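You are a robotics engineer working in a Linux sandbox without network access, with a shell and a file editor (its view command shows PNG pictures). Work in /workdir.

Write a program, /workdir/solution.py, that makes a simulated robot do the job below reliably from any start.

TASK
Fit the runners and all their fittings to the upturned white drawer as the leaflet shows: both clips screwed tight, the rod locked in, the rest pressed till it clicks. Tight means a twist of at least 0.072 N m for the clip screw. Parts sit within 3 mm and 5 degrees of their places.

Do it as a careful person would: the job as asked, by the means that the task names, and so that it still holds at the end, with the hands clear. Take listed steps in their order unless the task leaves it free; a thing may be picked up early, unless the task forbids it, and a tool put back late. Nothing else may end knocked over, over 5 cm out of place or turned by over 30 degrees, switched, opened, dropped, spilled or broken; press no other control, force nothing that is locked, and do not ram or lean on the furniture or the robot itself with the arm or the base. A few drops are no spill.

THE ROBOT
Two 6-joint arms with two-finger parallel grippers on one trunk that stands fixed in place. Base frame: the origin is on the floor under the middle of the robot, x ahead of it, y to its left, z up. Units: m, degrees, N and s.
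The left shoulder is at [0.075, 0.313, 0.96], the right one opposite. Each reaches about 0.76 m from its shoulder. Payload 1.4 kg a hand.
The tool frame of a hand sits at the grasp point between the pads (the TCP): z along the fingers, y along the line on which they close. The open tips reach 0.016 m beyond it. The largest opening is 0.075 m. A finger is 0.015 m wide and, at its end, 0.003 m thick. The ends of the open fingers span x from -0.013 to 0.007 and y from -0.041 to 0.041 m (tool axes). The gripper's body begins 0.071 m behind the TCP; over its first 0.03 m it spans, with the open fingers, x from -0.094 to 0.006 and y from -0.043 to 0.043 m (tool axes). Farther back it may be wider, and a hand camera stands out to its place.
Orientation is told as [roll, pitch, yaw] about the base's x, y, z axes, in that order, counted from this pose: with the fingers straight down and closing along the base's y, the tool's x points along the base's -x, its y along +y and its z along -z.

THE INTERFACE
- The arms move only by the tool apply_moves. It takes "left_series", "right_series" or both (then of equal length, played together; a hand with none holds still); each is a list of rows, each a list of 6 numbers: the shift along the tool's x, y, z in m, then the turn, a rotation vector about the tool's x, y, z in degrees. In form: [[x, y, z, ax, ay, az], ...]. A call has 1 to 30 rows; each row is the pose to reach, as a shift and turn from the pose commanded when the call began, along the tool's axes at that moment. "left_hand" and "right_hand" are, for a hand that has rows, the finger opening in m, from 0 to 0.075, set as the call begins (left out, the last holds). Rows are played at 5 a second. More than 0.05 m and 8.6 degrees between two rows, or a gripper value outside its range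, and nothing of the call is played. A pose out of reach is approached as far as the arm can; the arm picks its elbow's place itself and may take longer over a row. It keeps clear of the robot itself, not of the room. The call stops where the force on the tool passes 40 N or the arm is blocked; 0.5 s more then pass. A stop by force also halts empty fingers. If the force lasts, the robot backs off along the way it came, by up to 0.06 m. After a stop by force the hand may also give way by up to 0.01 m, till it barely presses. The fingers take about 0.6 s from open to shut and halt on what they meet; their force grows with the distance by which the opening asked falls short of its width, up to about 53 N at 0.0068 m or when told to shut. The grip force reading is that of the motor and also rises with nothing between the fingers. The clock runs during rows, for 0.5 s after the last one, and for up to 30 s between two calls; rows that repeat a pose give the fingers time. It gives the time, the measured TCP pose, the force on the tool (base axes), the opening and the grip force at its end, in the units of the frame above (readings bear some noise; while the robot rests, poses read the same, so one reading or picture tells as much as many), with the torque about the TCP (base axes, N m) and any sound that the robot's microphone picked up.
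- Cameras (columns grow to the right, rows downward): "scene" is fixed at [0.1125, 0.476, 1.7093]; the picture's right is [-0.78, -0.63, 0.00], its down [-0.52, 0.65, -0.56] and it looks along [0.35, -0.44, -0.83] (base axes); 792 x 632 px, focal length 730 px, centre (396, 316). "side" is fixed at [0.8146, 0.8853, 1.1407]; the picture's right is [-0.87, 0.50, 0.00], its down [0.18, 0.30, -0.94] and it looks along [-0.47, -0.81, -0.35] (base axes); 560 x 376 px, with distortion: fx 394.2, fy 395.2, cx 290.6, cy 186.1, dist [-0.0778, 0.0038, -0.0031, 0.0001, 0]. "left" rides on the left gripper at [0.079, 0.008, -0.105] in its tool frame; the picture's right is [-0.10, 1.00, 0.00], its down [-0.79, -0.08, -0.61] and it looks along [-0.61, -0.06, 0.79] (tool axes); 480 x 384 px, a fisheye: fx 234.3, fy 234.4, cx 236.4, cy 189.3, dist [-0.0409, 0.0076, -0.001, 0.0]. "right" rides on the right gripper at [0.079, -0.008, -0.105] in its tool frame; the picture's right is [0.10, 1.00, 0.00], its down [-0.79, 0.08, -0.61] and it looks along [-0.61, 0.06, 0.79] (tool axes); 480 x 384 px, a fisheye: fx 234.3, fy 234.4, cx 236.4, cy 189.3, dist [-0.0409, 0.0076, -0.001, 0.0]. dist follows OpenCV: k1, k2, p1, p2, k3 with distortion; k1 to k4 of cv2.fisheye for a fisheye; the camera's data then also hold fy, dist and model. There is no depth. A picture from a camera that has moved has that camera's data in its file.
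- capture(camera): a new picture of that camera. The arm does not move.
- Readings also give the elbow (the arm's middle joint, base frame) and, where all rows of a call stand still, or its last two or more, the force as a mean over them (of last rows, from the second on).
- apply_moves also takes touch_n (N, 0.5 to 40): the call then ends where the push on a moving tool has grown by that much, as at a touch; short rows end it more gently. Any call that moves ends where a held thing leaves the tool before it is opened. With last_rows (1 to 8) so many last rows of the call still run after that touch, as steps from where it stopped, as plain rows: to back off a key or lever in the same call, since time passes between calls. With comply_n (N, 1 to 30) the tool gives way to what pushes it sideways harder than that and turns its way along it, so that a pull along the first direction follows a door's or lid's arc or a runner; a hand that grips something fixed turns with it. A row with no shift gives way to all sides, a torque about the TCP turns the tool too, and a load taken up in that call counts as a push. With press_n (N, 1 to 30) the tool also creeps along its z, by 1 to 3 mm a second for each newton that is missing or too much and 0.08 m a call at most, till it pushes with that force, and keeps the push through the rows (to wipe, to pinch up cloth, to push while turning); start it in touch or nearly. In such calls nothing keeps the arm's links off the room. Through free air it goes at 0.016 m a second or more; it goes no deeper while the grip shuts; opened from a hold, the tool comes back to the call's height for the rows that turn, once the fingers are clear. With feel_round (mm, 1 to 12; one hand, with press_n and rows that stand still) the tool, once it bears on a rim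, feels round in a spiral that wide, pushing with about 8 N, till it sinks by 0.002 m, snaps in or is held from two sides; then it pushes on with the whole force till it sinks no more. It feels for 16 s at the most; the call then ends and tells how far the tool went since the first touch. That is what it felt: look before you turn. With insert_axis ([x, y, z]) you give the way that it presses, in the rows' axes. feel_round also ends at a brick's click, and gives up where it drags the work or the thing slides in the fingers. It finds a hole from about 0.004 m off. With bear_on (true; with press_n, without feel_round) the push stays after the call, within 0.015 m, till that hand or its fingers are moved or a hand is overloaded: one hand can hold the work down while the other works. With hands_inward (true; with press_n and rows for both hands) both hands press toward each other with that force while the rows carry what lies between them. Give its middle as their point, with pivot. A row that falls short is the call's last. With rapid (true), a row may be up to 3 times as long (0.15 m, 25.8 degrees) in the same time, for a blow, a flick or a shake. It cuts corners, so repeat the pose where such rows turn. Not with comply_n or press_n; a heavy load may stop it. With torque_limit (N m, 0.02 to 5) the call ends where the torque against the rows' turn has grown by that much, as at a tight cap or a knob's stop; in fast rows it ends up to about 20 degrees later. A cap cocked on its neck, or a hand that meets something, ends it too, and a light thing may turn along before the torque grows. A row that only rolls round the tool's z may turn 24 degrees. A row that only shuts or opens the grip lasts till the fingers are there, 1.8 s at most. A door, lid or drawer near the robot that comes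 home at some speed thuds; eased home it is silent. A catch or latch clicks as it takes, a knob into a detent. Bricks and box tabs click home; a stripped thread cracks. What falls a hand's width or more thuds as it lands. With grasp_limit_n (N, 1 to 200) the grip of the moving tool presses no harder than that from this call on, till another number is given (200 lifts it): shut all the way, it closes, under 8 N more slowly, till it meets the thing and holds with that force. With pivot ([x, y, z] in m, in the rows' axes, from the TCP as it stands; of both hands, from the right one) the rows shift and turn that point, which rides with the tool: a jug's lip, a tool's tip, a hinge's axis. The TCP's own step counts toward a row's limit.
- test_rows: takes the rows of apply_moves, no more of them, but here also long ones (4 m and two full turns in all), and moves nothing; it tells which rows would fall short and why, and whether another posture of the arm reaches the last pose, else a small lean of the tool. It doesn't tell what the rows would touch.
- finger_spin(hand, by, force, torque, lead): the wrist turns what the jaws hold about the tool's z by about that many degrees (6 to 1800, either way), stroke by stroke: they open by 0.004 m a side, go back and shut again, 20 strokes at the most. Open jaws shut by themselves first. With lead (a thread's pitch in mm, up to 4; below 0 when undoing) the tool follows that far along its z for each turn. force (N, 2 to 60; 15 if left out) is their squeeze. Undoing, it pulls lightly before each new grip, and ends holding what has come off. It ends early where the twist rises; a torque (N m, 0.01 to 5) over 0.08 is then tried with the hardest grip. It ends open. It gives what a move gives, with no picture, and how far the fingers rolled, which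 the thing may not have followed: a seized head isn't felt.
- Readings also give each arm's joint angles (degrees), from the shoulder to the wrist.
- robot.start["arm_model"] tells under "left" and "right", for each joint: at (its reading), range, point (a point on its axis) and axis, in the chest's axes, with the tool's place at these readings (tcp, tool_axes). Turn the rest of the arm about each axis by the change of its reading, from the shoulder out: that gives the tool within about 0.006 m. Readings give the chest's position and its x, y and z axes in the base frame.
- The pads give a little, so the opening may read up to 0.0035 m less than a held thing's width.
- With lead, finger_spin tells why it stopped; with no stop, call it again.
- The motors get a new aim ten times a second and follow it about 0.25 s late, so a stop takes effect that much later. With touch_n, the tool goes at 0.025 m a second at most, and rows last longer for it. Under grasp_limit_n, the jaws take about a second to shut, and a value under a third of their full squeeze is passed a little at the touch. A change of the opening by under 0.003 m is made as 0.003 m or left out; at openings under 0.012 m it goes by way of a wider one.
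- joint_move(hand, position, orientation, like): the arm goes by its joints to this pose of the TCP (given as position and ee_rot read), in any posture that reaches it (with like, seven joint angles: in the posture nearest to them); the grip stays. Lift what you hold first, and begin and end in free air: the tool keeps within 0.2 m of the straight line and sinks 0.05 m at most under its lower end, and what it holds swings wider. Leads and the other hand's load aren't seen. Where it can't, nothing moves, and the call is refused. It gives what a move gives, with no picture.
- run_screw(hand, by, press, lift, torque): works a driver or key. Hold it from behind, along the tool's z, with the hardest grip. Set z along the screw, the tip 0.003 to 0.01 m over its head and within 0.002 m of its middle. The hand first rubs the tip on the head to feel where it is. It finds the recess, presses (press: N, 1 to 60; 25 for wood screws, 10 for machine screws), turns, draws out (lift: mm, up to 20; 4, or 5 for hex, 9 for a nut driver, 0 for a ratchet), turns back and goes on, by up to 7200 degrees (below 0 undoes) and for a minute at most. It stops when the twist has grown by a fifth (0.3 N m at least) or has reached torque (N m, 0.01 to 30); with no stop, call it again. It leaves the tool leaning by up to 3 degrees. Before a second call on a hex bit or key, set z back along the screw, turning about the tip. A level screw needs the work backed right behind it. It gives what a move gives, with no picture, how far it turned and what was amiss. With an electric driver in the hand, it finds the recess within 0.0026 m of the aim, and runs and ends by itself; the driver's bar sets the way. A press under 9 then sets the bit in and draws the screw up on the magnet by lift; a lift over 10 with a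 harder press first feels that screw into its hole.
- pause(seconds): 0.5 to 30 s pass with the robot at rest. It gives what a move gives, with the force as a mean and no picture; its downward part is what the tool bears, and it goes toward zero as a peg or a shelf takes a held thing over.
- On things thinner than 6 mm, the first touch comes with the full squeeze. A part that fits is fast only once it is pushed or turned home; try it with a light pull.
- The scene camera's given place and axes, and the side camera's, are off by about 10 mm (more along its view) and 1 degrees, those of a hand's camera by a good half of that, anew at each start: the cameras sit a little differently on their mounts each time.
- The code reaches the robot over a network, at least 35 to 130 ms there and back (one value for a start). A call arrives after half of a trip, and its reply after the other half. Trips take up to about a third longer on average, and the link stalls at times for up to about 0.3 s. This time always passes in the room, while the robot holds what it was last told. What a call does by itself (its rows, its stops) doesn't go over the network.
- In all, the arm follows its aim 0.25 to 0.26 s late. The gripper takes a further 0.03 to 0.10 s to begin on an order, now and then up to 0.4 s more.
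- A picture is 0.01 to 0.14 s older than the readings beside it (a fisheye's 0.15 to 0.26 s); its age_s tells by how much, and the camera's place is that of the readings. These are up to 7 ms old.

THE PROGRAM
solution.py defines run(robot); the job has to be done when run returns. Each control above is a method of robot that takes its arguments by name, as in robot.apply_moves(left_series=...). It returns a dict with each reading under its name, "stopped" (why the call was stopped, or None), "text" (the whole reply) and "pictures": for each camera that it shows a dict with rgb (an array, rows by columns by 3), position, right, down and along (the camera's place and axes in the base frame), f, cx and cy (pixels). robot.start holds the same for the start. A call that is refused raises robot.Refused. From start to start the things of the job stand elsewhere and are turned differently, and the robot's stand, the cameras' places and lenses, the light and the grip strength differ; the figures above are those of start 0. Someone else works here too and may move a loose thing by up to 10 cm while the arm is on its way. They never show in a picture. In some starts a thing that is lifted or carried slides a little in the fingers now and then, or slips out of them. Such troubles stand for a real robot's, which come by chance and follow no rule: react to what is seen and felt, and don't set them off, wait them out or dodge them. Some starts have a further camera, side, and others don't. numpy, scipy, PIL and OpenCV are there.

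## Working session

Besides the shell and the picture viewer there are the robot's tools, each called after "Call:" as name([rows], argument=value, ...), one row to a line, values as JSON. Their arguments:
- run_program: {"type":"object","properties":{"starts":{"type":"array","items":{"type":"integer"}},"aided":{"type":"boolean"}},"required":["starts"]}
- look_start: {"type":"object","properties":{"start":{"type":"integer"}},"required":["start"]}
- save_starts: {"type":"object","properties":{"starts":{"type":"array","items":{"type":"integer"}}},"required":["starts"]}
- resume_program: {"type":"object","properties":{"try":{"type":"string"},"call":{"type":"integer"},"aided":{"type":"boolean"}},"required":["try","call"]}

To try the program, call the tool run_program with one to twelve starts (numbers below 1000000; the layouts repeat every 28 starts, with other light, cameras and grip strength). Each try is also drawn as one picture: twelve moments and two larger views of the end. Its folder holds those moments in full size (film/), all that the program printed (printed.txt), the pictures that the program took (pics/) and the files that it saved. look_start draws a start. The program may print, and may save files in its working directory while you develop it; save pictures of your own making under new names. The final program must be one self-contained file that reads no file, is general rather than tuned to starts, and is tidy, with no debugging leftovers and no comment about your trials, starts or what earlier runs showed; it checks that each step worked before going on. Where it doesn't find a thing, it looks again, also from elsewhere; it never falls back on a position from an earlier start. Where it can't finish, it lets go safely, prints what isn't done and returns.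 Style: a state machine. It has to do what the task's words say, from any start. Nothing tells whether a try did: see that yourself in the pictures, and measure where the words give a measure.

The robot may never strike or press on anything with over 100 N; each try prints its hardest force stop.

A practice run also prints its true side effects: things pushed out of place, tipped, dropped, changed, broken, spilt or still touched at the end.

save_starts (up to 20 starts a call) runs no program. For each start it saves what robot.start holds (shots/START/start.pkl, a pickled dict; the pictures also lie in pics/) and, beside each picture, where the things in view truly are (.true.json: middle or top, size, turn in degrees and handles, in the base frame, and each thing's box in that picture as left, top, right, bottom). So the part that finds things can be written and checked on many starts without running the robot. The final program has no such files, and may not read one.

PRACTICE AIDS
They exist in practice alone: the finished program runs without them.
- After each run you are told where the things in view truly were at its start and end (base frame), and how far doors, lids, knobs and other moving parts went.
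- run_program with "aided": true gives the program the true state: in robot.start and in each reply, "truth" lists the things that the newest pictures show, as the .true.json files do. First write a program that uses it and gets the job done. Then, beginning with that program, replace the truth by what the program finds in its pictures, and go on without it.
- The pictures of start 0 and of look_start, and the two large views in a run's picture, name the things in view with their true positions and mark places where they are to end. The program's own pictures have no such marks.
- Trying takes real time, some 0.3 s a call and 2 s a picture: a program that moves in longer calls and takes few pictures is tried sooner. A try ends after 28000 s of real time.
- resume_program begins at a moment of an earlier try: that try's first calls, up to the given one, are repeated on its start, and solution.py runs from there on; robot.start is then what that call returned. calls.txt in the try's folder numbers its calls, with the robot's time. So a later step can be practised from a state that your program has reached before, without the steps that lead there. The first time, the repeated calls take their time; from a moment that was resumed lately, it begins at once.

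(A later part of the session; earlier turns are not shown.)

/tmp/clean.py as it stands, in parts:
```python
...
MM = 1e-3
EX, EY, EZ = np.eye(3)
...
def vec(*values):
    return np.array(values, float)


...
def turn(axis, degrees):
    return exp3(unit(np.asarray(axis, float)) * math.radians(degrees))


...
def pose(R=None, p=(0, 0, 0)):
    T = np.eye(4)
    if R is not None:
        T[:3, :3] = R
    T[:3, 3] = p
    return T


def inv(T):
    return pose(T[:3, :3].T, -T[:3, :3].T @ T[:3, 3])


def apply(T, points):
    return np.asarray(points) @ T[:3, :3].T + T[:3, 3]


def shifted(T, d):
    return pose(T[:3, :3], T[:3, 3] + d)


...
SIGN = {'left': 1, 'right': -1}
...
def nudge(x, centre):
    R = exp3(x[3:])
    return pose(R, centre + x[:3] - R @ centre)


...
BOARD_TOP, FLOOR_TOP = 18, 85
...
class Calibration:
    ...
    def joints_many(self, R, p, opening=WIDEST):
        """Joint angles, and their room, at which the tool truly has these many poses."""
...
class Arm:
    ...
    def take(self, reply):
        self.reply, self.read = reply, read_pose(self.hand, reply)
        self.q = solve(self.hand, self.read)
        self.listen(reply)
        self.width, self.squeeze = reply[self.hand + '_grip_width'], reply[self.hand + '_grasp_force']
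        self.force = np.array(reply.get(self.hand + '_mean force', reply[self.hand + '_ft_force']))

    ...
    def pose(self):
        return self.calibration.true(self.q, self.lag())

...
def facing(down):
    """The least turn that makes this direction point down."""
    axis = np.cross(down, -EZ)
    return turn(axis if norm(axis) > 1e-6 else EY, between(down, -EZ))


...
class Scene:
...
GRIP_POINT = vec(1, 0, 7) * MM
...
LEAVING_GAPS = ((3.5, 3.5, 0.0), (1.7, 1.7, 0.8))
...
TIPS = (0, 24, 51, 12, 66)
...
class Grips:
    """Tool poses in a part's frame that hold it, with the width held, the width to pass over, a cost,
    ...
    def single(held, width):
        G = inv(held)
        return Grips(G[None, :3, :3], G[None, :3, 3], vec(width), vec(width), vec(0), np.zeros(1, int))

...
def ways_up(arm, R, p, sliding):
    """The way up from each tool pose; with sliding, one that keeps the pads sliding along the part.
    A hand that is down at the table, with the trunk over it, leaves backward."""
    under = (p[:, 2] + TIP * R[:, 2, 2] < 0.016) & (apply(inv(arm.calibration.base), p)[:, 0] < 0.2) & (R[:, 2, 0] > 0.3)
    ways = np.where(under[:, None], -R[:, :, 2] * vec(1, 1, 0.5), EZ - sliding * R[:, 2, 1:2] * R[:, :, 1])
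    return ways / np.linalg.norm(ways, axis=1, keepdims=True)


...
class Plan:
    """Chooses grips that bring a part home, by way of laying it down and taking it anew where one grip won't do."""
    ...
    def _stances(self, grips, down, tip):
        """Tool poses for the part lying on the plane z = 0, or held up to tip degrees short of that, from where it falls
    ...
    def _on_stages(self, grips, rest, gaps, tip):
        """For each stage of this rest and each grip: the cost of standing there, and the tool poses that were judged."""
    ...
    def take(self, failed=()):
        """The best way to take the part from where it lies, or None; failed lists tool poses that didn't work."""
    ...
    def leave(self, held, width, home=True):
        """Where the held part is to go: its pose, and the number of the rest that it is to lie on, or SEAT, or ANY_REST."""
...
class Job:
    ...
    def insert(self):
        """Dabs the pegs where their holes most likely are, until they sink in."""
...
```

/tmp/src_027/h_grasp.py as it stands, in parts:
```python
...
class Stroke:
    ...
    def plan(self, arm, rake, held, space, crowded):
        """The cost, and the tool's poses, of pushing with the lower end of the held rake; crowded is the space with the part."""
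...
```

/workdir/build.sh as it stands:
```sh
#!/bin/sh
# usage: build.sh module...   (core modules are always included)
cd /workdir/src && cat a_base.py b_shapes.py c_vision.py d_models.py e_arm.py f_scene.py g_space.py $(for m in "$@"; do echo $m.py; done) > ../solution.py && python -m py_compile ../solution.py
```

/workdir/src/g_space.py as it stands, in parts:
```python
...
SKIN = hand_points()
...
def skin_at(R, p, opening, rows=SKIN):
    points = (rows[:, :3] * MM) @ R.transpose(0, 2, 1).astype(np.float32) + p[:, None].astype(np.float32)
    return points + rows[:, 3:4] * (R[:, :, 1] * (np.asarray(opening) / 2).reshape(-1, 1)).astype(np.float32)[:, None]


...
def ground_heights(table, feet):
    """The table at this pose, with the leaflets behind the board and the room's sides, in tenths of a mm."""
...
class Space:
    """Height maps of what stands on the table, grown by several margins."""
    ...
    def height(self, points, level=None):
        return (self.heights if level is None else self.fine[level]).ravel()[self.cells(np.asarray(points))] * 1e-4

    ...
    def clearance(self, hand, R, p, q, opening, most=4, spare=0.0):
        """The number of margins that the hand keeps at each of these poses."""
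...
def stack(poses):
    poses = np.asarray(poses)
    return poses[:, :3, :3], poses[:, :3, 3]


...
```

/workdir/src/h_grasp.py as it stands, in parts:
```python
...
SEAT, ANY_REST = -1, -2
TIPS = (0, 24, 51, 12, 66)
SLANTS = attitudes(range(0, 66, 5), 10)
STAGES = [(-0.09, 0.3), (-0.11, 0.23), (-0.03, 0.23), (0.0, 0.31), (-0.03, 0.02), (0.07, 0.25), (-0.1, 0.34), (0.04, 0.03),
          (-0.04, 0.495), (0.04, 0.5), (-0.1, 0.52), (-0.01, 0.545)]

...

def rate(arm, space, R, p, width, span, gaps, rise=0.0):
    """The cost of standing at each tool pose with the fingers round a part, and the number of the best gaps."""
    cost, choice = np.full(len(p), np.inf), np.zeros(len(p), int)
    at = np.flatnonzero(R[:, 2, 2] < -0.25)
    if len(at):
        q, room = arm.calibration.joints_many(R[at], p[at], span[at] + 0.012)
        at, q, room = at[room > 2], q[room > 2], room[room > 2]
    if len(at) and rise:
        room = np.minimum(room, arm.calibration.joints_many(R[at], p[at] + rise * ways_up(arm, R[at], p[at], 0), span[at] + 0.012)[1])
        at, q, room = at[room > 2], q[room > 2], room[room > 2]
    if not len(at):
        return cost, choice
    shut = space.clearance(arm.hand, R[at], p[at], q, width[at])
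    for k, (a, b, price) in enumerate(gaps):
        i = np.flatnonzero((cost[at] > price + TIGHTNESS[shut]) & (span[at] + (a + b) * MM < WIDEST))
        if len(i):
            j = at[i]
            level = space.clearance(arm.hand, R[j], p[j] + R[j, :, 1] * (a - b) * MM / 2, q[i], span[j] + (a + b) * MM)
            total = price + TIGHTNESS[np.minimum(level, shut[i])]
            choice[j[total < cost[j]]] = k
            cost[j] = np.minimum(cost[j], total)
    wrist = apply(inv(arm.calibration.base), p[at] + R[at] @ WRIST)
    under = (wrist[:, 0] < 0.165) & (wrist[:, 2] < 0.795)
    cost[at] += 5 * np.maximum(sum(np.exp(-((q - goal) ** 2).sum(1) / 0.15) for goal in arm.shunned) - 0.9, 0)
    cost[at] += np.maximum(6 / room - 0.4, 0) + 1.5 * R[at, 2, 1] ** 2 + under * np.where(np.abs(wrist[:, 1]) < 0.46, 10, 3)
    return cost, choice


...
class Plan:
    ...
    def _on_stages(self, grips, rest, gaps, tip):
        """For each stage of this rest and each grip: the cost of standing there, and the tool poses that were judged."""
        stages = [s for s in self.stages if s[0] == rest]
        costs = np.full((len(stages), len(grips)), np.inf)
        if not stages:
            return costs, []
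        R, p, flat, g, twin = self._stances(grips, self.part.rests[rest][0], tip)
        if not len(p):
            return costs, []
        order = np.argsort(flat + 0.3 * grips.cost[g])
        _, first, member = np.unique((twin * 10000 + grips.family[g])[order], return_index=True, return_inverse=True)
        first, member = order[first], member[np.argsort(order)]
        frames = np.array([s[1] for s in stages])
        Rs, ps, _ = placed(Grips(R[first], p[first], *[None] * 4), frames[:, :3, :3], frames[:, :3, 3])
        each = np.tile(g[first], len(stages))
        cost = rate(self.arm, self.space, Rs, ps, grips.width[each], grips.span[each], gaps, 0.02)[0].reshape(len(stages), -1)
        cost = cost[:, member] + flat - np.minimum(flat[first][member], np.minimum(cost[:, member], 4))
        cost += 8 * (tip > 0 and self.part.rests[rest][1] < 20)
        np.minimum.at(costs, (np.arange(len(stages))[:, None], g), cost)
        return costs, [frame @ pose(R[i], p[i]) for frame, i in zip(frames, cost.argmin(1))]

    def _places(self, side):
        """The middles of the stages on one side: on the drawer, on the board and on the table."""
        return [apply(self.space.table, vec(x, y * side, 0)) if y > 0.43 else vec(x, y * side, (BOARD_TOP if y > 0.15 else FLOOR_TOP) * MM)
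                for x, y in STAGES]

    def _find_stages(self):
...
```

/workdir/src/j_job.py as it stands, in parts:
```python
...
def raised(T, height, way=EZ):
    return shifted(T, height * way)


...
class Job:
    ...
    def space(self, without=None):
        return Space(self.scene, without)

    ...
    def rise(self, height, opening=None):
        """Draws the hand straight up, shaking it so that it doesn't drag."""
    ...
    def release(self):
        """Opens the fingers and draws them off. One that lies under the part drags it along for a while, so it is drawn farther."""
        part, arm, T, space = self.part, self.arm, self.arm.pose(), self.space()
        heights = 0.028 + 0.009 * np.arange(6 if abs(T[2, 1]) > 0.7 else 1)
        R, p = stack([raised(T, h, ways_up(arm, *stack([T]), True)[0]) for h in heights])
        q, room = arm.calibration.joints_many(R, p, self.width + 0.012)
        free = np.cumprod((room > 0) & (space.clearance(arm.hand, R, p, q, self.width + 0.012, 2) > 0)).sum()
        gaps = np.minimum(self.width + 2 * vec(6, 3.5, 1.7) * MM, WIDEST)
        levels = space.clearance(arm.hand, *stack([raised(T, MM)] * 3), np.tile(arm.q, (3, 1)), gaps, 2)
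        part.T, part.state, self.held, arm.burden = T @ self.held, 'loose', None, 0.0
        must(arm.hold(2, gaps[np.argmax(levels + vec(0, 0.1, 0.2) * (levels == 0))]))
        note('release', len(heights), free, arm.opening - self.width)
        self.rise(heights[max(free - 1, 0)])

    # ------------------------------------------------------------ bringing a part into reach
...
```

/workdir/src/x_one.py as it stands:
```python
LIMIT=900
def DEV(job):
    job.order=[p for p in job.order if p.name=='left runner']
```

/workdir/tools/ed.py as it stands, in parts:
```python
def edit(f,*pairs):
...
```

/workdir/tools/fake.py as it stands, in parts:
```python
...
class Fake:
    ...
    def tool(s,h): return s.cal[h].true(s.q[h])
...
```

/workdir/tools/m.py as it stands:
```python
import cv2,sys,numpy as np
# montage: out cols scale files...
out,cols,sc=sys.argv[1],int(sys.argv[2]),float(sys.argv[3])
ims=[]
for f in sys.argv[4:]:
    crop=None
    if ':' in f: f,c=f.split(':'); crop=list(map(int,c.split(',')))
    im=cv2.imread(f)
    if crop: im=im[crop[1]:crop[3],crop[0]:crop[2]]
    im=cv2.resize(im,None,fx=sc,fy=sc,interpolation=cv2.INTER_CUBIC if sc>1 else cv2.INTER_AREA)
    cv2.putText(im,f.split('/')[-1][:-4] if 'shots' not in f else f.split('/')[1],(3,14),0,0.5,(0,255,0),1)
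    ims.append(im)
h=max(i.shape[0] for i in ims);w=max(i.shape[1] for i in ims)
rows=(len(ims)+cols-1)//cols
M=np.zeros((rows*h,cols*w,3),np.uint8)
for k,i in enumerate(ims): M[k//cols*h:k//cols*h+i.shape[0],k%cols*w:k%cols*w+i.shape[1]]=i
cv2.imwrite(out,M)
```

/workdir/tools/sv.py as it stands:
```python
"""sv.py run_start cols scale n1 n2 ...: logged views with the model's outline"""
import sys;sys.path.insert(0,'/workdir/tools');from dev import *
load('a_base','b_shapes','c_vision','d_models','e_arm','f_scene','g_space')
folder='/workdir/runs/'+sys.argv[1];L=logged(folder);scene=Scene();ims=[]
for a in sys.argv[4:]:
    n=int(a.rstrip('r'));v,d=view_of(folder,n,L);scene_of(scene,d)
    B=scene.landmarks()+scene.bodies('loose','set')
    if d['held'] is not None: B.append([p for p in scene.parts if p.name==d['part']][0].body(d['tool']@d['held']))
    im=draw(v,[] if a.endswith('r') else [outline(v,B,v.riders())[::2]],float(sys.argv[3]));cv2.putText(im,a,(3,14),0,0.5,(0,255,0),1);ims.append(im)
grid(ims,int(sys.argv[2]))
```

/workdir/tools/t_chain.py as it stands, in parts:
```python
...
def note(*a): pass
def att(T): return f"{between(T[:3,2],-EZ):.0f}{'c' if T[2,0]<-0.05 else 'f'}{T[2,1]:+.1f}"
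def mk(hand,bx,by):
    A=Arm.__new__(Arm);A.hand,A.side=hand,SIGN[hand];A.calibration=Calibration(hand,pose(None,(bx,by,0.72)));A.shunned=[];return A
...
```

```bash
cd /workdir; export OMP_NUM_THREADS=1; sed -n 1,103p src/g_space.py | grep -v "^$" | sed -n 1,100p; cat > /tmp/t1.py <<'E'
import sys
sys.path.insert(0,'/workdir/tools')
from t_chain import *
import t_chain
g=t_chain.__dict__
globals().update(g)
A=mk('left',0.353,-0.015);sc=Scene();sc.feet={h:(0.29,0) for h in SIGN};sc.ground=ground_heights(sc.table.T,sc.feet)
part=sc.part('runner','left');down=part.rests[4][0]
R=turn(EZ,104)@facing(down);c=vec(-0.03,0.225,0.018)
part.T=pose(R,c-R@part.balance-EZ*(R[2]@(part.hull-part.balance).T).min());part.state='loose'
sp=Space(sc,part);plan=Plan(A,part,sp);t=plan.take([])
print(t.cost,[ (s[0],np.round(s[1][:3,3]*1e3).tolist(),round(np.degrees(np.arctan2(s[1][1,0],s[1][0,0])))) for s in plan.stages if s[0]==1])
T,rest=plan.leave(t.held,t.width);tool=T@inv(t.held);print(rest,att(tool),tool[:3,3]*1e3,tool[:3,2])
way=ways_up(A,*stack([tool]),1)[0]
for dz in (0,-0.002):
  for op in (0.007,0.012):
    R,p=stack([shifted(tool,h*way+dz*EZ) for h in np.arange(0,0.08,0.009)])
    q,room=A.calibration.joints_many(R,p,t.width+op);print(dz,op,np.round(room),sp.clearance(A.hand,R,p,q,t.width+op))
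sk=skin_at(R,p,np.full(len(p),t.width+0.012));h=sk[...,2]-sp.height(sk)
for i in range(len(p)): j=h[i].argmin();print(np.round(h[i,j]*1e3,1),np.round(sk[i,j]*1e3),SKIN[j])
rng=np.random.default_rng(0)
for k in range(10):
    held=nudge(np.r_[rng.normal(size=3)*vec(0.8,0.2,0.8)*MM,np.radians(rng.normal(size=3)*vec(0.4,1,0.4))],GRIP_POINT)@t.held
    grip=Grips.single(held,t.width)
    print([np.round(plan._on_stages(grip,1,LEAVING_GAPS,tip)[0].min(),1) for tip in TIPS],[np.round(plan._stances(grip,part.rests[1][0],tip)[2],1).tolist() for tip in (51,66)])
E
python /tmp/t1.py
```

```text
# ---------------------------------------------------------------- free space
MARGINS = (0.5, 1.5, 2.5, 4, 6, 9, 13, 18)
HEADROOM = (0.3, 0.7, 1.0, 1.2, 4, 8, 12, 17)
BALLS, BALL_MARGINS, BALL_LEVELS = (21, 35, 47), (0, 3, 6), (0, 2, 3, len(MARGINS))
CORNER, CELLS = vec(-0.48, -0.68), (940, 1360)
TRAVEL = 5
def hand_points():
    """Points on a hand's skin in mm, with the finger that carries each and how much extra room it wants."""
    rows = []
    profile = np.array(FINGER)[::-1]
    for z in (TIP / MM, 8, 5, 2, -1, -4, -8, -13, -18, -24, -30, -37, -45, -53, -62, -71):
        near, far, a, b, c, d = (np.interp(z, profile[:, 0], profile[:, k]) for k in range(1, 7))
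        zone = int(z < -6) + int(z < -32)
        for s in np.linspace(0, 1, 2 + int((near - far) / (7, 10, 20)[zone])):
            skin = [c + s * (d - c)] + [a + s * (b - a)] * (s in (0, 1))
            rows += [[near + s * (far - near), side * y, z, side, zone] for y in skin for side in (1, -1)]
    rows += [[x, y, z, 0, 2] for x in (-94, -69, -44, -19, 6) for y in (-43, 0, 43) for z in (-71, -86, -101) if y or x in (-94, 6)]
    rows += [[-88, 0, -115, 0, 2], [10, 0, -114, 0, 3], [35, 0, -114, 0, 3], [58, 0, -114, 0, 3]]
    return np.array(sorted(rows, key=lambda row: row[4]), np.float32)
SKIN = hand_points()
TIP_SKIN = int((SKIN[:, 4] == 0).sum())
def skin_at(R, p, opening, rows=SKIN):
    points = (rows[:, :3] * MM) @ R.transpose(0, 2, 1).astype(np.float32) + p[:, None].astype(np.float32)
    return points + rows[:, 3:4] * (R[:, :, 1] * (np.asarray(opening) / 2).reshape(-1, 1)).astype(np.float32)[:, None]
def paint_heights(heights, bodies):
    for body in bodies:
        for s in body.shape.solids:
            if s.flat:
                continue
            V = apply(body.T, s.V)
            low = np.clip(np.floor((V[:, :2].min(0) - CORNER) / MM), 0, CELLS).astype(int)
            high = np.clip(np.ceil((V[:, :2].max(0) - CORNER) / MM), 0, CELLS).astype(int)
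            x, y = (CORNER[k] + (np.arange(low[k], high[k]) + 0.5) * MM for k in (0, 1))
            top, bottom = np.full((len(x), len(y)), 1.0), np.full((len(x), len(y)), -1.0)
            for n, d in zip(s.N @ body.T[:3, :3].T, s.D):
                level = -(d - n @ body.T[:3, 3] + n[0] * x[:, None] + n[1] * y) / (n[2] if abs(n[2]) > 1e-5 else 1e-5)
                top, bottom = (np.minimum(top, level), bottom) if n[2] > -1e-5 else (top, np.maximum(bottom, level))
            window = heights[low[0]:high[0], low[1]:high[1]]
            np.maximum(window, np.where(top >= bottom, top * 1e4, -1000).astype(np.int16), out=window)
    return heights
def ground_heights(table, feet):
    """The table at this pose, with the leaflets behind the board and the room's sides, in tenths of a mm."""
    u, v = np.meshgrid(*[CORNER[k] / MM + np.arange(CELLS[k], dtype=np.float32) + 0.5 for k in (0, 1)], indexing='ij')
    x, y = (a * u + b * v + c / MM for a, b, _, c in inv(table)[:2])
    heights = np.where(x > -196, 0.0, -100.0)
    behind = x - foot_at(feet, y * MM) / MM + 4
    heights = np.where(behind > 0, np.minimum(1.74 * behind, 270), heights)
    heights[(y > 640) & (x > -196)] = 100
    heights[y < -585] = 600
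    return (heights * 10).astype(np.int16)
def disk(radius):
    s = np.arange(-int(radius + 0.5), int(radius + 0.5) + 1)
    return (np.hypot(s[:, None], s) <= radius + 0.5).astype(np.uint8)
class Space:
    """Height maps of what stands on the table, grown by several margins."""
    def __init__(self, scene, without=None):
        self.table = scene.table.T
        self.heights = grown = paint_heights(scene.ground.copy(), scene.landmarks(without) + scene.surroundings(without)[1:])
        self.fine = np.empty((len(MARGINS), *CELLS), np.int16)
        reached = 0
        for k, (margin, headroom) in enumerate(zip(MARGINS, HEADROOM)):
            grown, reached = cv2.dilate(grown, disk(int(margin + 0.5) - reached)), int(margin + 0.5)
            self.fine[k] = grown + int(10 * headroom)
        small = cv2.dilate(self.heights, np.ones((4, 4), np.uint8), anchor=(0, 0))[::4, ::4]
        self.coarse = np.array([np.max([cv2.dilate(small, disk(s * r / 4)) + int(10 * r * math.sqrt(1 - max(s - 0.2, 0) ** 2))
                                        for s in (0.3, 0.55, 0.8, 1.0)], 0) for r in BALLS])
    @staticmethod
    def cells(points, size=1):
        i, j = (np.clip(((points[..., k] - CORNER[k]) * (1000 / size)).astype(np.int32), 0, CELLS[k] // size - 1) for k in (0, 1))
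        return i * (CELLS[1] // size) + j
    def height(self, points, level=None):
        return (self.heights if level is None else self.fine[level]).ravel()[self.cells(np.asarray(points))] * 1e-4
    def levels(self, points, zones, most):
        """For each set of points, how many of the margins it keeps: 0 means that it strikes something."""
        cells, z = self.cells(points) + zones * self.heights.size, points[..., 2] * 1e4
        kept, alive = np.zeros(len(points), int), np.arange(len(points))
        for level in range(most):
            at = np.minimum(cells[alive] + level * self.heights.size, cells[alive] % self.heights.size + self.fine[1:].size)
            alive = alive[(z[alive] > self.fine.ravel()[at]).all(1)]
            kept[alive] += 1
        return kept
45.23708416877161 [(1, [-30.0, 230.0, 18.0], 0), (1, [-40.0, 495.0, 0.0], 0), (1, [-40.0, 495.0, 0.0], 180), (1, [40.0, 500.0, 0.0], 0), (1, [40.0, 500.0, 0.0], 180), (1, [-10.0, 545.0, 0.0], 0), (1, [-10.0, 545.0, 0.0], 30), (1, [-10.0, 545.0, 0.0], 150), (1, [-10.0, 545.0, 0.0], 180), (1, [-10.0, 545.0, 0.0], -150), (1, [-10.0, 545.0, 0.0], -30)]
1 72c+1.0 [-10.2387 538.1749  32.9628] [ 0.1736  0.9376 -0.3012]
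0 0.007 [24. 24. 23. 22. 21. 20. 19. 18. 17.] [2 0 0 0 0 0 0 0 0]
0 0.012 [24. 24. 23. 22. 21. 20. 19. 18. 17.] [2 0 0 0 0 0 0 0 0]
-0.002 0.007 [24. 24. 23. 22. 21. 20. 19. 18. 17.] [0 0 0 0 0 0 0 0 0]
-0.002 0.012 [24. 24. 23. 22. 21. 20. 19. 18. 17.] [0 0 0 0 0 0 0 0 0]
2.9 [ 67. 429.  21.] [-94. -43. -86.   0.   2.]
3.0 [ 18. 429.  21.] [-44. -43. -86.   0.   2.]
-8.2 [ 65. 398.  31.] [ -94.  -43. -101.    0.    2.]
-8.1 [ 16. 397.  31.] [ -44.  -43. -101.    0.    2.]
-8.1 [ 67. 395.  32.] [-94. -43. -86.   0.   2.]
-8.0 [ 18. 394.  32.] [-44. -43. -86.   0.   2.]
-8.4 [ 45. 396.  32.] [-69. -43. -71.   0.   2.]
-8.3 [ -4. 395.  32.] [-19. -43. -71.   0.   2.]
-5.8 [  8. 394.  34.] [-29.8315 -24.0639 -62.      -1.       2.    ]
[np.float64(inf), np.float64(inf), np.float64(20.0), np.float64(inf), np.float64(20.0)] [[12.0], [12.0]]
[np.float64(inf), np.float64(inf), np.float64(20.0), np.float64(inf), np.float64(20.0)] [[12.0], [12.0]]
[np.float64(inf), np.float64(inf), np.float64(inf), np.float64(inf), np.float64(inf)] [[12.0], [12.0]]
[np.float64(inf), np.float64(inf), np.float64(inf), np.float64(inf), np.float64(inf)] [[12.0], [12.0]]
[np.float64(inf), np.float64(inf), np.float64(20.0), np.float64(inf), np.float64(20.0)] [[12.0], [12.0]]
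[np.float64(inf), np.float64(inf), np.float64(20.0), np.float64(inf), np.float64(20.0)] [[12.0], [12.0]]
[np.float64(inf), np.float64(inf), np.float64(inf), np.float64(inf), np.float64(inf)] [[12.0], [12.0]]
[np.float64(inf), np.float64(inf), np.float64(20.0), np.float64(inf), np.float64(20.0)] [[12.0], [12.0]]
[np.float64(inf), np.float64(inf), np.float64(20.0), np.float64(inf), np.float64(20.0)] [[12.0], [12.0]]
[np.float64(inf), np.float64(inf), np.float64(inf), np.float64(inf), np.float64(inf)] [[12.0], [12.0]]
```

```bash
cd /workdir; export OMP_NUM_THREADS=1; cat > /tmp/e2.py <<'E'
import sys;sys.path.insert(0,'tools');from ed import edit
edit('h_grasp.py',
("(-0.1, 0.52), (-0.01, 0.545)]","(-0.1, 0.52), (-0.01, 0.595)]\nRIGHTMOST = -0.545"),
("""        return [apply(self.space.table, vec(x, y * side, 0)) if y > 0.43 else vec(x, y * side, (BOARD_TOP if y > 0.15 else FLOOR_TOP) * MM)
                for x, y in STAGES]
""","""        return [apply(self.space.table, vec(x, max(y * side, RIGHTMOST), 0)) if y > 0.43
                else vec(x, y * side, (BOARD_TOP if y > 0.15 else FLOOR_TOP) * MM) for x, y in STAGES]
"""),
("""        cost = rate(self.arm, self.space, Rs, ps, grips.width[each], grips.span[each], gaps, 0.02)[0].reshape(len(stages), -1)
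        cost = cost[:, member] + flat""","""        cost = rate(self.arm, self.space, Rs, ps, grips.width[each], grips.span[each], gaps, 0.02)[0]
        at = np.flatnonzero(np.isfinite(cost) & (np.abs(Rs[:, 2, 1]) > 0.7) & (tip > 0))
        if len(at):
            cost[at] += 8 * (free_run(self.arm, self.space, Rs[at], ps[at], grips.span[each[at]] + 0.007) < PULLS[-2])
        cost = cost.reshape(len(stages), -1)
        cost = cost[:, member] + flat"""),
("""def rate(arm, space""","""def free_run(arm, space, R, p, opening):
    \"\"\"How far the open hand can be drawn off a part from each tool pose.\"\"\"
    ways, free, run = ways_up(arm, R, p, True), np.ones(len(p), bool), np.zeros(len(p))
    for pull in PULLS:
        q, room = arm.calibration.joints_many(R, p + pull * ways, opening)
        free &= (room > 0) & (space.clearance(arm.hand, R, p + pull * ways, q, opening, 1) > 0)
        run[free] = pull
    return run


def rate(arm, space"""),
("TIPS = (0, 24, 51, 12, 66)\n","TIPS = (0, 24, 51, 12, 66)\nPULLS = (0.028, 0.04, 0.052, 0.064)\n"))
edit('j_job.py',
("""        heights = 0.028 + 0.009 * np.arange(6 if abs(T[2, 1]) > 0.7 else 1)
        R, p = stack([raised(T, h, ways_up(arm, *stack([T]), True)[0]) for h in heights])
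        q, room = arm.calibration.joints_many(R, p, self.width + 0.012)
        free = np.cumprod((room > 0) & (space.clearance(arm.hand, R, p, q, self.width + 0.012, 2) > 0)).sum()
""","""        pull = free_run(arm, space, *stack([raised(T, 0.003)]), self.width + 0.007)[0] * (abs(T[2, 1]) > 0.7)
"""),
("""        levels = space.clearance(arm.hand, *stack([raised(T, MM)] * 3), np.tile(arm.q, (3, 1)), gaps, 2)
""","""        levels = space.clearance(arm.hand, *stack([raised(T, 0.003 if pull else MM)] * 3), np.tile(arm.q, (3, 1)), gaps, 2)
"""),
("""        note('release', len(heights), free, arm.opening - self.width)
        self.rise(heights[max(free - 1, 0)])
""","""        note('release', pull, levels, arm.opening - self.width)
        self.rise(max(pull, PULLS[0]))
"""))
E
python /tmp/e2.py; python /tmp/t1.py 2>&1 | cut -c1-200 | grep -v "^-\?[0-9.]* \[ *[-0-9]*\. .*\] \[-"; for b in 0.353 0.453 0.553; do python tools/t_chain.py runner left $b -0.015 2 | grep -v "np.float"; done;  python tools/t_chain.py runner right 0.453 -0.015 2 | grep -v "np.float"
```

```text
53.46367607667121 [(1, [-30.0, 230.0, 18.0], 0), (1, [-40.0, 495.0, 0.0], 0), (1, [-40.0, 495.0, 0.0], 180), (1, [40.0, 500.0, 0.0], 0), (1, [40.0, 500.0, 0.0], 180), (1, [-10.0, 595.0, 0.0], 0), (1, 
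1 72c+1.0 [-10.2387 588.1749  32.9628] [ 0.1736  0.9376 -0.3012]
0 0.007 [18. 19. 21. 23. 25. 24. 24. 24. 22.] [4 3 3 4 4 4 3 3 3]
0 0.012 [18. 19. 21. 23. 25. 24. 24. 24. 22.] [4 3 3 4 4 4 3 3 3]
-0.002 0.007 [17. 19. 20. 22. 24. 24. 24. 24. 22.] [3 2 2 3 4 4 3 3 3]
-0.002 0.012 [17. 19. 20. 22. 24. 24. 24. 24. 22.] [3 2 2 3 4 4 3 3 3]
19.9 [ 40. 426.  38.] [ -69.  -43. -101.    0.    2.]
18.6 [-34. 430.  37.] [   6.  -43. -101.    0.    2.]
7.2 [ 65. 405.  45.] [ -94.  -43. -101.    0.    2.]
7.8 [ 65. 396.  47.] [ -94.  -43. -101.    0.    2.]
[np.float64(inf), np.float64(inf), np.float64(20.0), np.float64(inf), np.float64(20.0)] [[12.0], [12.0]]
[np.float64(inf), np.float64(inf), np.float64(20.0), np.float64(inf), np.float64(20.0)] [[12.0], [12.0]]
[np.float64(inf), np.float64(inf), np.float64(20.0), np.float64(inf), np.float64(20.0)] [[12.0], [12.0]]
[np.float64(inf), np.float64(inf), np.float64(20.0), np.float64(inf), np.float64(20.0)] [[12.0], [12.0]]
[np.float64(inf), np.float64(inf), np.float64(20.0), np.float64(inf), np.float64(20.0)] [[12.0], [12.0]]
[np.float64(inf), np.float64(inf), np.float64(20.0), np.float64(inf), np.float64(20.0)] [[12.0], [12.0]]
[np.float64(inf), np.float64(inf), np.float64(20.0), np.float64(inf), np.float64(20.0)] [[12.0], [12.0]]
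[np.float64(inf), np.float64(inf), np.float64(20.0), np.float64(inf), np.float64(20.0)] [[12.0], [12.0]]
[np.float64(inf), np.float64(inf), np.float64(20.0), np.float64(inf), np.float64(20.0)] [[12.0], [12.0]]
[np.float64(inf), np.float64(inf), np.float64(20.0), np.float64(inf), np.float64(20.0)] [[12.0], [12.0]]
[(0, 90, [0.0, -1.0, 0.0], 39), (1, 147, [0.0, -0.5, 0.8], 18), (2, 44, [0.0, 0.7, -0.7], 5), (3, 23, [-0.0, -0.4, -0.9], 26), (4, 90, [-0.0, 1.0, -0.0], 41)]
0 8>3(49f-0.8) 1>SEAT(10f-0.0) [1s]
0 8>3(49f-0.8) 1>SEAT(10f-0.0) [1s]
1 19>0(60c-0.9) 8>3(49f-0.8) 1>SEAT(10f+0.0) [1s]
1 19>0(62c-0.9) 8>3(49f-0.8) 1>SEAT(11f-0.0) [1s]
3 1>SEAT(9f-0.0) [0s]
3 1>SEAT(20c-0.0) [0s]

4 46>1(71f+0.9) 19>0(60f+0.9) 8>3(49f-0.8) 1>SEAT(10f-0.0) [2s]
4 46>1(73c-0.9) 19>0(60c-0.9) 8>3(49f-0.8) 1>SEAT(10f-0.0) [2s]
[(0, 90, [0.0, -1.0, 0.0], 39), (1, 147, [0.0, -0.5, 0.8], 18), (2, 44, [0.0, 0.7, -0.7], 5), (3, 23, [-0.0, -0.4, -0.9], 26), (4, 90, [-0.0, 1.0, -0.0], 41)]
0 8>3(49f-0.8) 1>SEAT(20c-0.0) [1s]
0 8>3(49f-0.8) 1>SEAT(20c-0.0) [1s]
1 19>0(60c-0.9) 8>3(49f-0.8) 1>SEAT(20c+0.0) [1s]
1 10>3(63c-0.8) 1>SEAT(20c+0.0) [1s]
3 1>SEAT(21c-0.0) [0s]
3 1>SEAT(20c+0.0) [0s]

4 50>4(10f+0.0) 44>1(74c-1.0) 17>0(68c-0.9) 8>3(49f-0.8) 1>SEAT(20c-0.0) [3s]
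4 44>1(72c-0.9) 17>0(67c-0.9) 8>3(49f-0.8) 1>SEAT(20c-0.0) [2s]
[(0, 90, [0.0, -1.0, 0.0], 39), (1, 147, [0.0, -0.5, 0.8], 18), (2, 44, [0.0, 0.7, -0.7], 5), (3, 23, [-0.0, -0.4, -0.9], 26), (4, 90, [-0.0, 1.0, -0.0], 41)]
0 9>0(1f+0.0) 9>3(50c-0.8) 1>SEAT(20c-0.0) [2s]
0 9>3(50c-0.8) 2>SEAT(21c+0.0) [1s]
1 19>0(60f-0.9) 9>3(49c-0.8) 1>SEAT(20c+0.0) [1s]
1 10>3(57c-0.8) 1>SEAT(19c-0.0) [1s]
3 11R>-2(0f-0.0) 1>SEAT(20c-0.0) [1s]
3 1>SEAT(18c+0.0) [0s]

4 45>1(73f-1.0) 17>0(67c-0.9) 9>3(50c-0.8) 1>SEAT(23c+0.0) [2s]
4 44>1(73c-1.0) 17>0(67c-0.9) 9>3(50c-0.8) 1>SEAT(19c-0.0) [2s]
[(0, 90, [-0.0, 1.0, -0.0], 39), (1, 147, [0.0, 0.5, 0.8], 18), (2, 44, [-0.0, -0.7, -0.7], 5), (3, 23, [0.0, 0.4, -0.9], 26), (4, 90, [0.0, -1.0, 0.0], 41)]
0 8>3(50c+0.8) 1>SEAT(20c-0.0) [1s]
0 8>3(49f+0.8) 1>SEAT(20c-0.0) [1s]
1 12>3(55f+0.8) 1>SEAT(19c-0.0) [1s]
1 19>0(60f+0.9) 8>3(49f+0.8) 1>SEAT(20c+0.0) [1s]
3 1>SEAT(21c-0.0) [0s]
3 1>SEAT(0f+0.0) [0s]

4 45>1(74c+1.0) 17>0(67c+0.9) 8>3(49f+0.8) 1>SEAT(19c-0.0) [2s]
4 47>1(73c+1.0) 17>0(68c+0.9) 8>3(49f+0.8) 1>SEAT(19c+0.0) [2s]
```

```bash
cd /workdir; sed -i 's/LIMIT=900/LIMIT=600/' src/x_one.py; sh build.sh i_find h_grasp j_job x_dev x_run x_one; python -m py_compile solution.py
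```

```text
(no output)
```

Call:
run_program(starts=[743,771,799], aided=true)

```text
start 743: the program ran to its end; ended at 272 s after 128 calls; force stops 0; side effects: none; picture: runs/042_start743/film.png
truly, at the start (base frame, m): left locking clip middle [0.238, 0.27, 0.741], turned -90.0 degrees; right locking clip middle [0.238, -0.3, 0.741], turned -90.0 degrees; pinion rod middle [0.353, 0.38, 0.756], turned 0.0 degrees; clip screw middle [0.218, 0.33, 0.739], turned -90.0 degrees; release lever middle [0.322, 0.27, 0.743], turned -90.0 degrees; height wheel middle [0.278, 0.431, 0.731], turned -2.0 degrees; left runner middle [0.561, 0.352, 0.733], turned -178.0 degrees; end buffer middle [0.328, 0.33, 0.741], turned -90.0 degrees; soft close damper middle [0.419, 0.26, 0.743], turned -90.0 degrees; white rod bearing middle [0.393, 0.315, 0.746], turned -90.0 degrees; rod lock middle [0.458, 0.315, 0.74], turned -90.0 degrees; clip screw middle [0.218, -0.36, 0.739], turned -90.0 degrees; release lever middle [0.322, -0.3, 0.743], turned -90.0 degrees; height wheel middle [0.273, -0.36, 0.739], turned -90.0 degrees; right runner middle [0.353, -0.227, 0.754], turned -90.0 degrees; end buffer middle [0.374, -0.457, 0.728], turned 48.0 degrees
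truly, at the end (base frame, m): left locking clip middle [0.238, 0.27, 0.741], turned -90.0 degrees; right locking clip middle [0.238, -0.3, 0.741], turned -90.0 degrees; pinion rod middle [0.353, 0.38, 0.756], turned 0.0 degrees; clip screw middle [0.218, 0.33, 0.739], turned -90.0 degrees; release lever middle [0.322, 0.27, 0.743], turned -90.0 degrees; height wheel middle [0.278, 0.431, 0.731], turned -2.0 degrees; left runner middle [0.358, 0.099, 0.821], turned -90.0 degrees; end buffer middle [0.328, 0.33, 0.741], turned -90.0 degrees; soft close damper middle [0.419, 0.26, 0.743], turned -90.0 degrees; white rod bearing middle [0.393, 0.315, 0.746], turned -90.0 degrees; rod lock middle [0.458, 0.315, 0.74], turned -90.0 degrees; clip screw middle [0.218, -0.36, 0.739], turned -90.0 degrees; release lever middle [0.322, -0.3, 0.743], turned -90.0 degrees; height wheel middle [0.273, -0.36, 0.739], turned -90.0 degrees; right runner middle [0.353, -0.227, 0.754], turned -90.0 degrees; end buffer middle [0.374, -0.457, 0.728], turned 48.0 degrees
left: [] troubles 0 sim 272 calls 128 real 235 cpu 24 rss 30

start 771: the program ran to its end; ended at 427 s after 200 calls; force stops 0; side effects: none; picture: runs/042_start771/film.png
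truly, at the start (base frame, m): left locking clip middle [0.238, 0.27, 0.741], turned -90.0 degrees; right locking clip middle [0.238, -0.3, 0.741], turned -90.0 degrees; pinion rod middle [0.353, 0.38, 0.756], turned 0.0 degrees; clip screw middle [0.218, 0.33, 0.739], turned -90.0 degrees; release lever middle [0.322, 0.27, 0.743], turned -90.0 degrees; height wheel middle [0.278, 0.431, 0.731], turned -2.0 degrees; left runner middle [0.561, 0.352, 0.733], turned -178.0 degrees; end buffer middle [0.328, 0.33, 0.741], turned -90.0 degrees; soft close damper middle [0.419, 0.26, 0.743], turned -90.0 degrees; white rod bearing middle [0.393, 0.315, 0.746], turned -90.0 degrees; rod lock middle [0.458, 0.315, 0.74], turned -90.0 degrees; clip screw middle [0.218, -0.36, 0.739], turned -90.0 degrees; release lever middle [0.322, -0.3, 0.743], turned -90.0 degrees; height wheel middle [0.273, -0.36, 0.739], turned -90.0 degrees; right runner middle [0.353, -0.227, 0.754], turned -90.0 degrees; end buffer middle [0.374, -0.457, 0.728], turned 48.0 degrees
truly, at the end (base frame, m): left locking clip middle [0.238, 0.27, 0.741], turned -90.0 degrees; right locking clip middle [0.238, -0.3, 0.741], turned -90.0 degrees; pinion rod middle [0.353, 0.38, 0.756], turned 0.0 degrees; release lever middle [0.322, 0.27, 0.743], turned -90.0 degrees; height wheel middle [0.278, 0.431, 0.731], turned -2.0 degrees; left runner middle [0.358, 0.099, 0.821], turned -90.0 degrees; end buffer middle [0.328, 0.33, 0.741], turned -90.0 degrees; soft close damper middle [0.413, 0.293, 0.746], turned -17.0 degrees; white rod bearing middle [0.393, 0.315, 0.746], turned -90.0 degrees; rod lock middle [0.458, 0.315, 0.74], turned -92.0 degrees; clip screw middle [0.218, -0.36, 0.739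], turned -90.0 degrees; release lever middle [0.322, -0.3, 0.743], turned -90.0 degrees; height wheel middle [0.273, -0.36, 0.739], turned -90.0 degrees; right runner middle [0.353, -0.227, 0.754], turned -90.0 degrees; end buffer middle [0.374, -0.457, 0.728], turned 48.0 degrees; soft close damper middle [0.549, -0.295, 0.728], turned -39.0 degrees
left: [] troubles 0 sim 427 calls 200 real 381 cpu 40 rss 43

start 799: the program ran to its end; ended at 916 s after 414 calls; force stops 0; side effects: none; picture: runs/042_start799/film.png
truly, at the start (base frame, m): left locking clip middle [0.238, 0.27, 0.741], turned -90.0 degrees; right locking clip middle [0.238, -0.3, 0.741], turned -90.0 degrees; pinion rod middle [0.353, 0.38, 0.756], turned 0.0 degrees; clip screw middle [0.218, 0.33, 0.739], turned -90.0 degrees; release lever middle [0.322, 0.27, 0.743], turned -90.0 degrees; height wheel middle [0.278, 0.431, 0.731], turned -2.0 degrees; left runner middle [0.561, 0.352, 0.733], turned -178.0 degrees; end buffer middle [0.328, 0.33, 0.741], turned -90.0 degrees; soft close damper middle [0.419, 0.26, 0.743], turned -90.0 degrees; white rod bearing middle [0.393, 0.315, 0.746], turned -90.0 degrees; rod lock middle [0.458, 0.315, 0.74], turned -90.0 degrees; clip screw middle [0.218, -0.36, 0.739], turned -90.0 degrees; release lever middle [0.322, -0.3, 0.743], turned -90.0 degrees; height wheel middle [0.273, -0.36, 0.739], turned -90.0 degrees; right runner middle [0.353, -0.227, 0.754], turned -90.0 degrees; end buffer middle [0.374, -0.457, 0.728], turned 48.0 degrees
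truly, at the end (base frame, m): left locking clip middle [0.238, 0.27, 0.741], turned -90.0 degrees; right locking clip middle [0.238, -0.3, 0.741], turned -90.0 degrees; pinion rod middle [0.353, 0.38, 0.756], turned 0.0 degrees; clip screw middle [0.218, 0.33, 0.739], turned -90.0 degrees; release lever middle [0.322, 0.27, 0.743], turned -90.0 degrees; height wheel middle [0.278, 0.431, 0.731], turned -2.0 degrees; left runner middle [0.399, 0.484, 0.732], turned -90.0 degrees; end buffer middle [0.328, 0.33, 0.741], turned -90.0 degrees; soft close damper middle [0.419, 0.26, 0.743], turned -90.0 degrees; white rod bearing middle [0.393, 0.315, 0.746], turned -90.0 degrees; rod lock middle [0.458, 0.315, 0.74], turned -90.0 degrees; clip screw middle [0.218, -0.36, 0.739], turned -90.0 degrees; release lever middle [0.322, -0.3, 0.743], turned -90.0 degrees; height wheel middle [0.273, -0.36, 0.739], turned -90.0 degrees; right runner middle [0.353, -0.227, 0.754], turned -90.0 degrees; end buffer middle [0.374, -0.457, 0.728], turned 48.0 degrees
left: ['left runner'] troubles 1 sim 916 calls 414 real 786 cpu 43 rss 39
```

```bash
cd /workdir; for s in 743 771 799; do echo "# $s"; grep "release\|leave\|laid\|take \|== " runs/042_start$s/log.txt | cut -c1-110 | paste - - - - - | sed 's/left runner//; s/\[[-0-9. ]*\] tilt/tilt/; s/take L//; s/w2[0-9] o[0-9]*//; s/c \[[-0-9. ]*\]//' | cut -c1-280; done
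```

```text
# 743
   90 ==  loose 0 #49 tilt 90	   90  0.8/51.2  lean30c cz0.0 tip [28.5 -9.1 10.9]  	  109 leave (1 lean75c cz-1.0 [-30.0 226.8 59.2] tilt 162)	  124 release 0.064 [0.0 2.0 2.0] 0.007	  129 laid [-28.1 232.3 42.5] TRUE([-26.0 243.0 30.0] 89 146)
  138 ==  loose 1 #69 tilt 148	  138  2.2/23.0  lean43c cz-0.5 tip [2.8 0.0 7.2]  	  155 leave (0 lean64c cz-0.9 [-30.0 239.7 41.7] tilt 120)	  167 release 0.064 [0.0 1.0 2.0] 0.0034	  172 laid [-28.7 226.5 31.5] TRUE([-28.0 237.0 31.0] -74 90)
  179 ==  loose 2 #86 tilt 89	  179  -0.1/8.4  lean1f cz-0.0 tip [26.7 0.1 10.9]  	  191 leave (3 lean49f cz-0.8 [-30.0 237.2 28.0] tilt 41)	  203 release 0.064 [2.0 2.0 2.0] 0.012	  208 laid [-29.9 227.3 38.7] TRUE([-29.0 236.0 38.0] -90 22)
  213 ==  loose 3 #102 tilt 22	  213  0.4/0.8  lean24f cz0.4 tip [0.3 0.0 16.8]  	  230 leave (-1 lean10f cz-0.0 [5.0 114.0 85.0] tilt 0)	  265 release 0 [2.0 2.0 2.0] 0.012	
# 771
   89 ==  loose 0 #49 tilt 90	   89  0.8/51.4  lean30c cz0.0 tip [28.5 -9.1 10.9]  	  112 leave (1 lean74c cz-1.0 [-30.0 226.8 59.2] tilt 162)	  127 release 0.064 [0.0 2.0 2.0] 0.007	  132 laid [-27.8 231.9 42.5] TRUE([-26.0 245.0 30.0] 91 146)
  150 ==  loose 1 #75 tilt 148	  150  2.6/20.5 w38 o56 lean5f cz0.1 tip [0.9 -2.3 14.2]  ROUGH	  171 leave (0 lean30f cz-0.5 [-30.0 240.2 40.2] tilt 114)	  182 release 0 [2.0 2.0 2.0] 0.012	  185 laid [-27.3 228.3 31.5] TRUE([-31.0 234.0 31.0] -59 90)
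  190 ==  loose 2 #94 tilt 89	  190  -0.1/8.4  lean1f cz-0.0 tip [26.7 0.1 10.9]  	  205 leave (3 lean49f cz-0.8 [-30.0 237.2 28.0] tilt 41)	  217 release 0.064 [2.0 2.0 2.0] 0.012	  222 laid [-29.0 228.5 38.1] TRUE([-28.0 237.0 38.0] -90 22)
  237 ==  loose 3 #115 tilt 21	  237  0.3/0.8  lean23f cz0.4 tip [0.3 0.0 16.8]  	  263 leave (-1 lean10f cz-0.0 [5.0 114.0 85.0] tilt 0)	  347 leave (-1 lean1f cz0.0 [5.0 114.0 85.0] tilt 0)	  348 leave (3 lean23f cz0.4 [40.0 504.2 5.1] tilt 23)
  361 release 0 [2.0 2.0 2.0] 0.012	  364 laid [38.6 494.9 22.0] TRUE([73.0 493.0 20.0] -91 22)	  370 ==  loose 4 #174 tilt 21	  370  0.5/0.8  lean29c cz0.4 tip [2.3 0.0 17.5]  	  387 leave (-1 lean20c cz-0.0 [5.0 114.0 85.0] tilt 0)
  420 release 0 [2.0 2.0 2.0] 0.012				
# 799
   87 ==  loose 0 #49 tilt 90	   87  -0.0/54.2  lean10c cz-0.0 tip [-1.7 7.7 10.9]  	  108 leave (1 lean72c cz1.0 [-10.0 598.2 41.2] tilt 162)	  124 release 0.064 [2.0 2.0 2.0] 0.012	  128 laid [-11.0 593.2 22.9] TRUE([-10.0 591.0 6.0] -90 180)
  147 ==  loose 1 #74 tilt 82	  147  0.0/54.5  lean31c cz0.1 tip [2.8 -1.1 10.9]  	  163 leave (1 lean75c cz-1.0 [-30.0 226.8 59.2] tilt 162)	  177 release 0.064 [0.0 0.0 2.0] 0.0034	  182 laid [-24.0 236.2 40.5] TRUE([-21.0 230.0 31.0] 104 90)
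  190 ==  loose 2 #92 tilt 90	  190  0.0/66.2  lean10f cz0.0 tip [-0.3 4.0 10.9]  	  206 leave (1 lean73f cz1.0 [-10.0 598.2 41.2] tilt 162)	  228 release 0.064 [2.0 2.0 2.0] 0.012	  233 laid [-6.7 595.3 28.2] TRUE([-6.0 592.0 6.0] -90 180)
  247 ==  loose 3 #119 tilt 23	  247  0.5/1.0  lean25f cz0.4 tip [0.3 0.0 16.8]  	  284 == left runner lost 4 #135 [-5.5 592.1 18.7] tilt 25	  307 == left runner loose 5 #147 [-6.4 592.4 18.4] tilt 11	  307 take L 3.5/3.8 w26 o40 lean11f cz0.2 tip [1.0 0.0 16.9] c [0.0 1.0 0.0] 
  326 leave (-1 lean1f cz-0.0 tilt 0)	  359 leave (-1 lean1f cz-0.0 [5.0 114.0 85.0] tilt 0)	  626 leave (-1 lean5c cz-0.0 [5.0 114.0 85.0] tilt 0)	  891 leave (3 lean24c cz0.4 [40.0 504.2 5.1] tilt 23)	  903 release 0 [2.0 2.0 2.0] 0.012
  906 laid [43.5 495.9 24.5] TRUE([46.0 499.0 12.0] -90 146)				
```

```bash
cd /workdir; export OMP_NUM_THREADS=1; sed -n '/ 108 leave/,/ 147 take/p' runs/042_start799/log.txt | cut -c1-200; grep -n "TABLE\|def surroundings" -A3 src/d_models.py src/f_scene.py | head -40; n=$(sed -n '/ 128 laid/,$p' runs/042_start799/log.txt | grep -m2 "view" | awk '{print $3}'); python tools/sv.py 042_start799 2 1.4 $n
```

```text
  108 leave (1 lean72c cz1.0 [-10.0 598.2 41.2] tilt 162)
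  108 go 5 0
  115   view 26 #59 0 [0.0 0.0 0.0 0.0 0.0 0.0]
  116   view 27 #61 0 [0.3 0.2 0.1 -0.0 -0.1 0.1]
  116 held 0.6 0.6 167 [0.5 -0.0 0.3 0.1 -0.3 -0.2] tilt 161/162 ERR[-1.8 -0.3 -2.1]
  124 release 0.064 [2.0 2.0 2.0] 0.012
  128 laid [-11.0 593.2 22.9] TRUE([-10.0 591.0 6.0] -90 180)
  128 go 2 0
  133   view 28 #68 0.71 [0.4 -0.8 0.6 -0.0 -0.2 -0.1]
  133 go 1 0
  136   view 29 #70 0.64 [0.1 -0.6 0.5 0.2 -0.2 -0.0]
  136 sighting ((left runner 0.7)) 0.01 tilt 85/180 ERR[0.6 4.6 5.7]
  136 go 4 0
  141   view 30 #72 0.69 [0.6 -0.3 0.2 0.1 -0.2 0.0]
  141 sighting ((left runner 0.65)) 0.01 tilt 86/180 ERR[-0.7 4.8 6.0]
  141 go 4 0
  147   view 31 #74 0.93 [0.0 0.0 0.0 0.0 0.0 0.0]
  147 sighting ((left runner 0.68)) 0 tilt 82/180 ERR[-1.8 5.0 5.9]
  147 == left runner loose 1 #74 [-11.8 596.0 11.9] tilt 82
  147 take L 0.0/54.5 w22 o36 lean31c cz0.1 tip [2.8 -1.1 10.9] c [0.0 0.0 1.0] 
src/d_models.py:6:TABLE_HEIGHT = 0.72
src/d_models.py-7-BOARD_TOP, FLOOR_TOP = 18, 85
src/d_models.py-8-HANDLE_Y = 395 * MM
src/d_models.py-9-CLIP_AT, RUNNER_AT = vec(-88, 72, FLOOR_TOP), vec(5, 114, FLOOR_TOP)
--
src/f_scene.py:115:    def surroundings(self, without=None):
src/f_scene.py-116-        return [self.table, self.driver] + self.bodies('loose', 'set', without=without)
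src/f_scene.py-117-
src/f_scene.py-118-    def locate(self, view, covariance, without=None, start=None):
--
src/f_scene.py:198:            score, T = search_board(view, scene, pose(None, (0.45, 0, TABLE_HEIGHT)), 0.24, 18)
src/f_scene.py-199-            if score > 0.35:
src/f_scene.py-200-                eye = view.T[:3, 3]
src/f_scene.py-201-                ray = T[:3, 3] - eye
src/f_scene.py:202:                return pose(turn(EZ, math.degrees(math.atan2(T[1, 0], T[0, 0]))), eye + ray * (TABLE_HEIGHT - eye[2]) / ray[2])
src/f_scene.py-203-    return None
```

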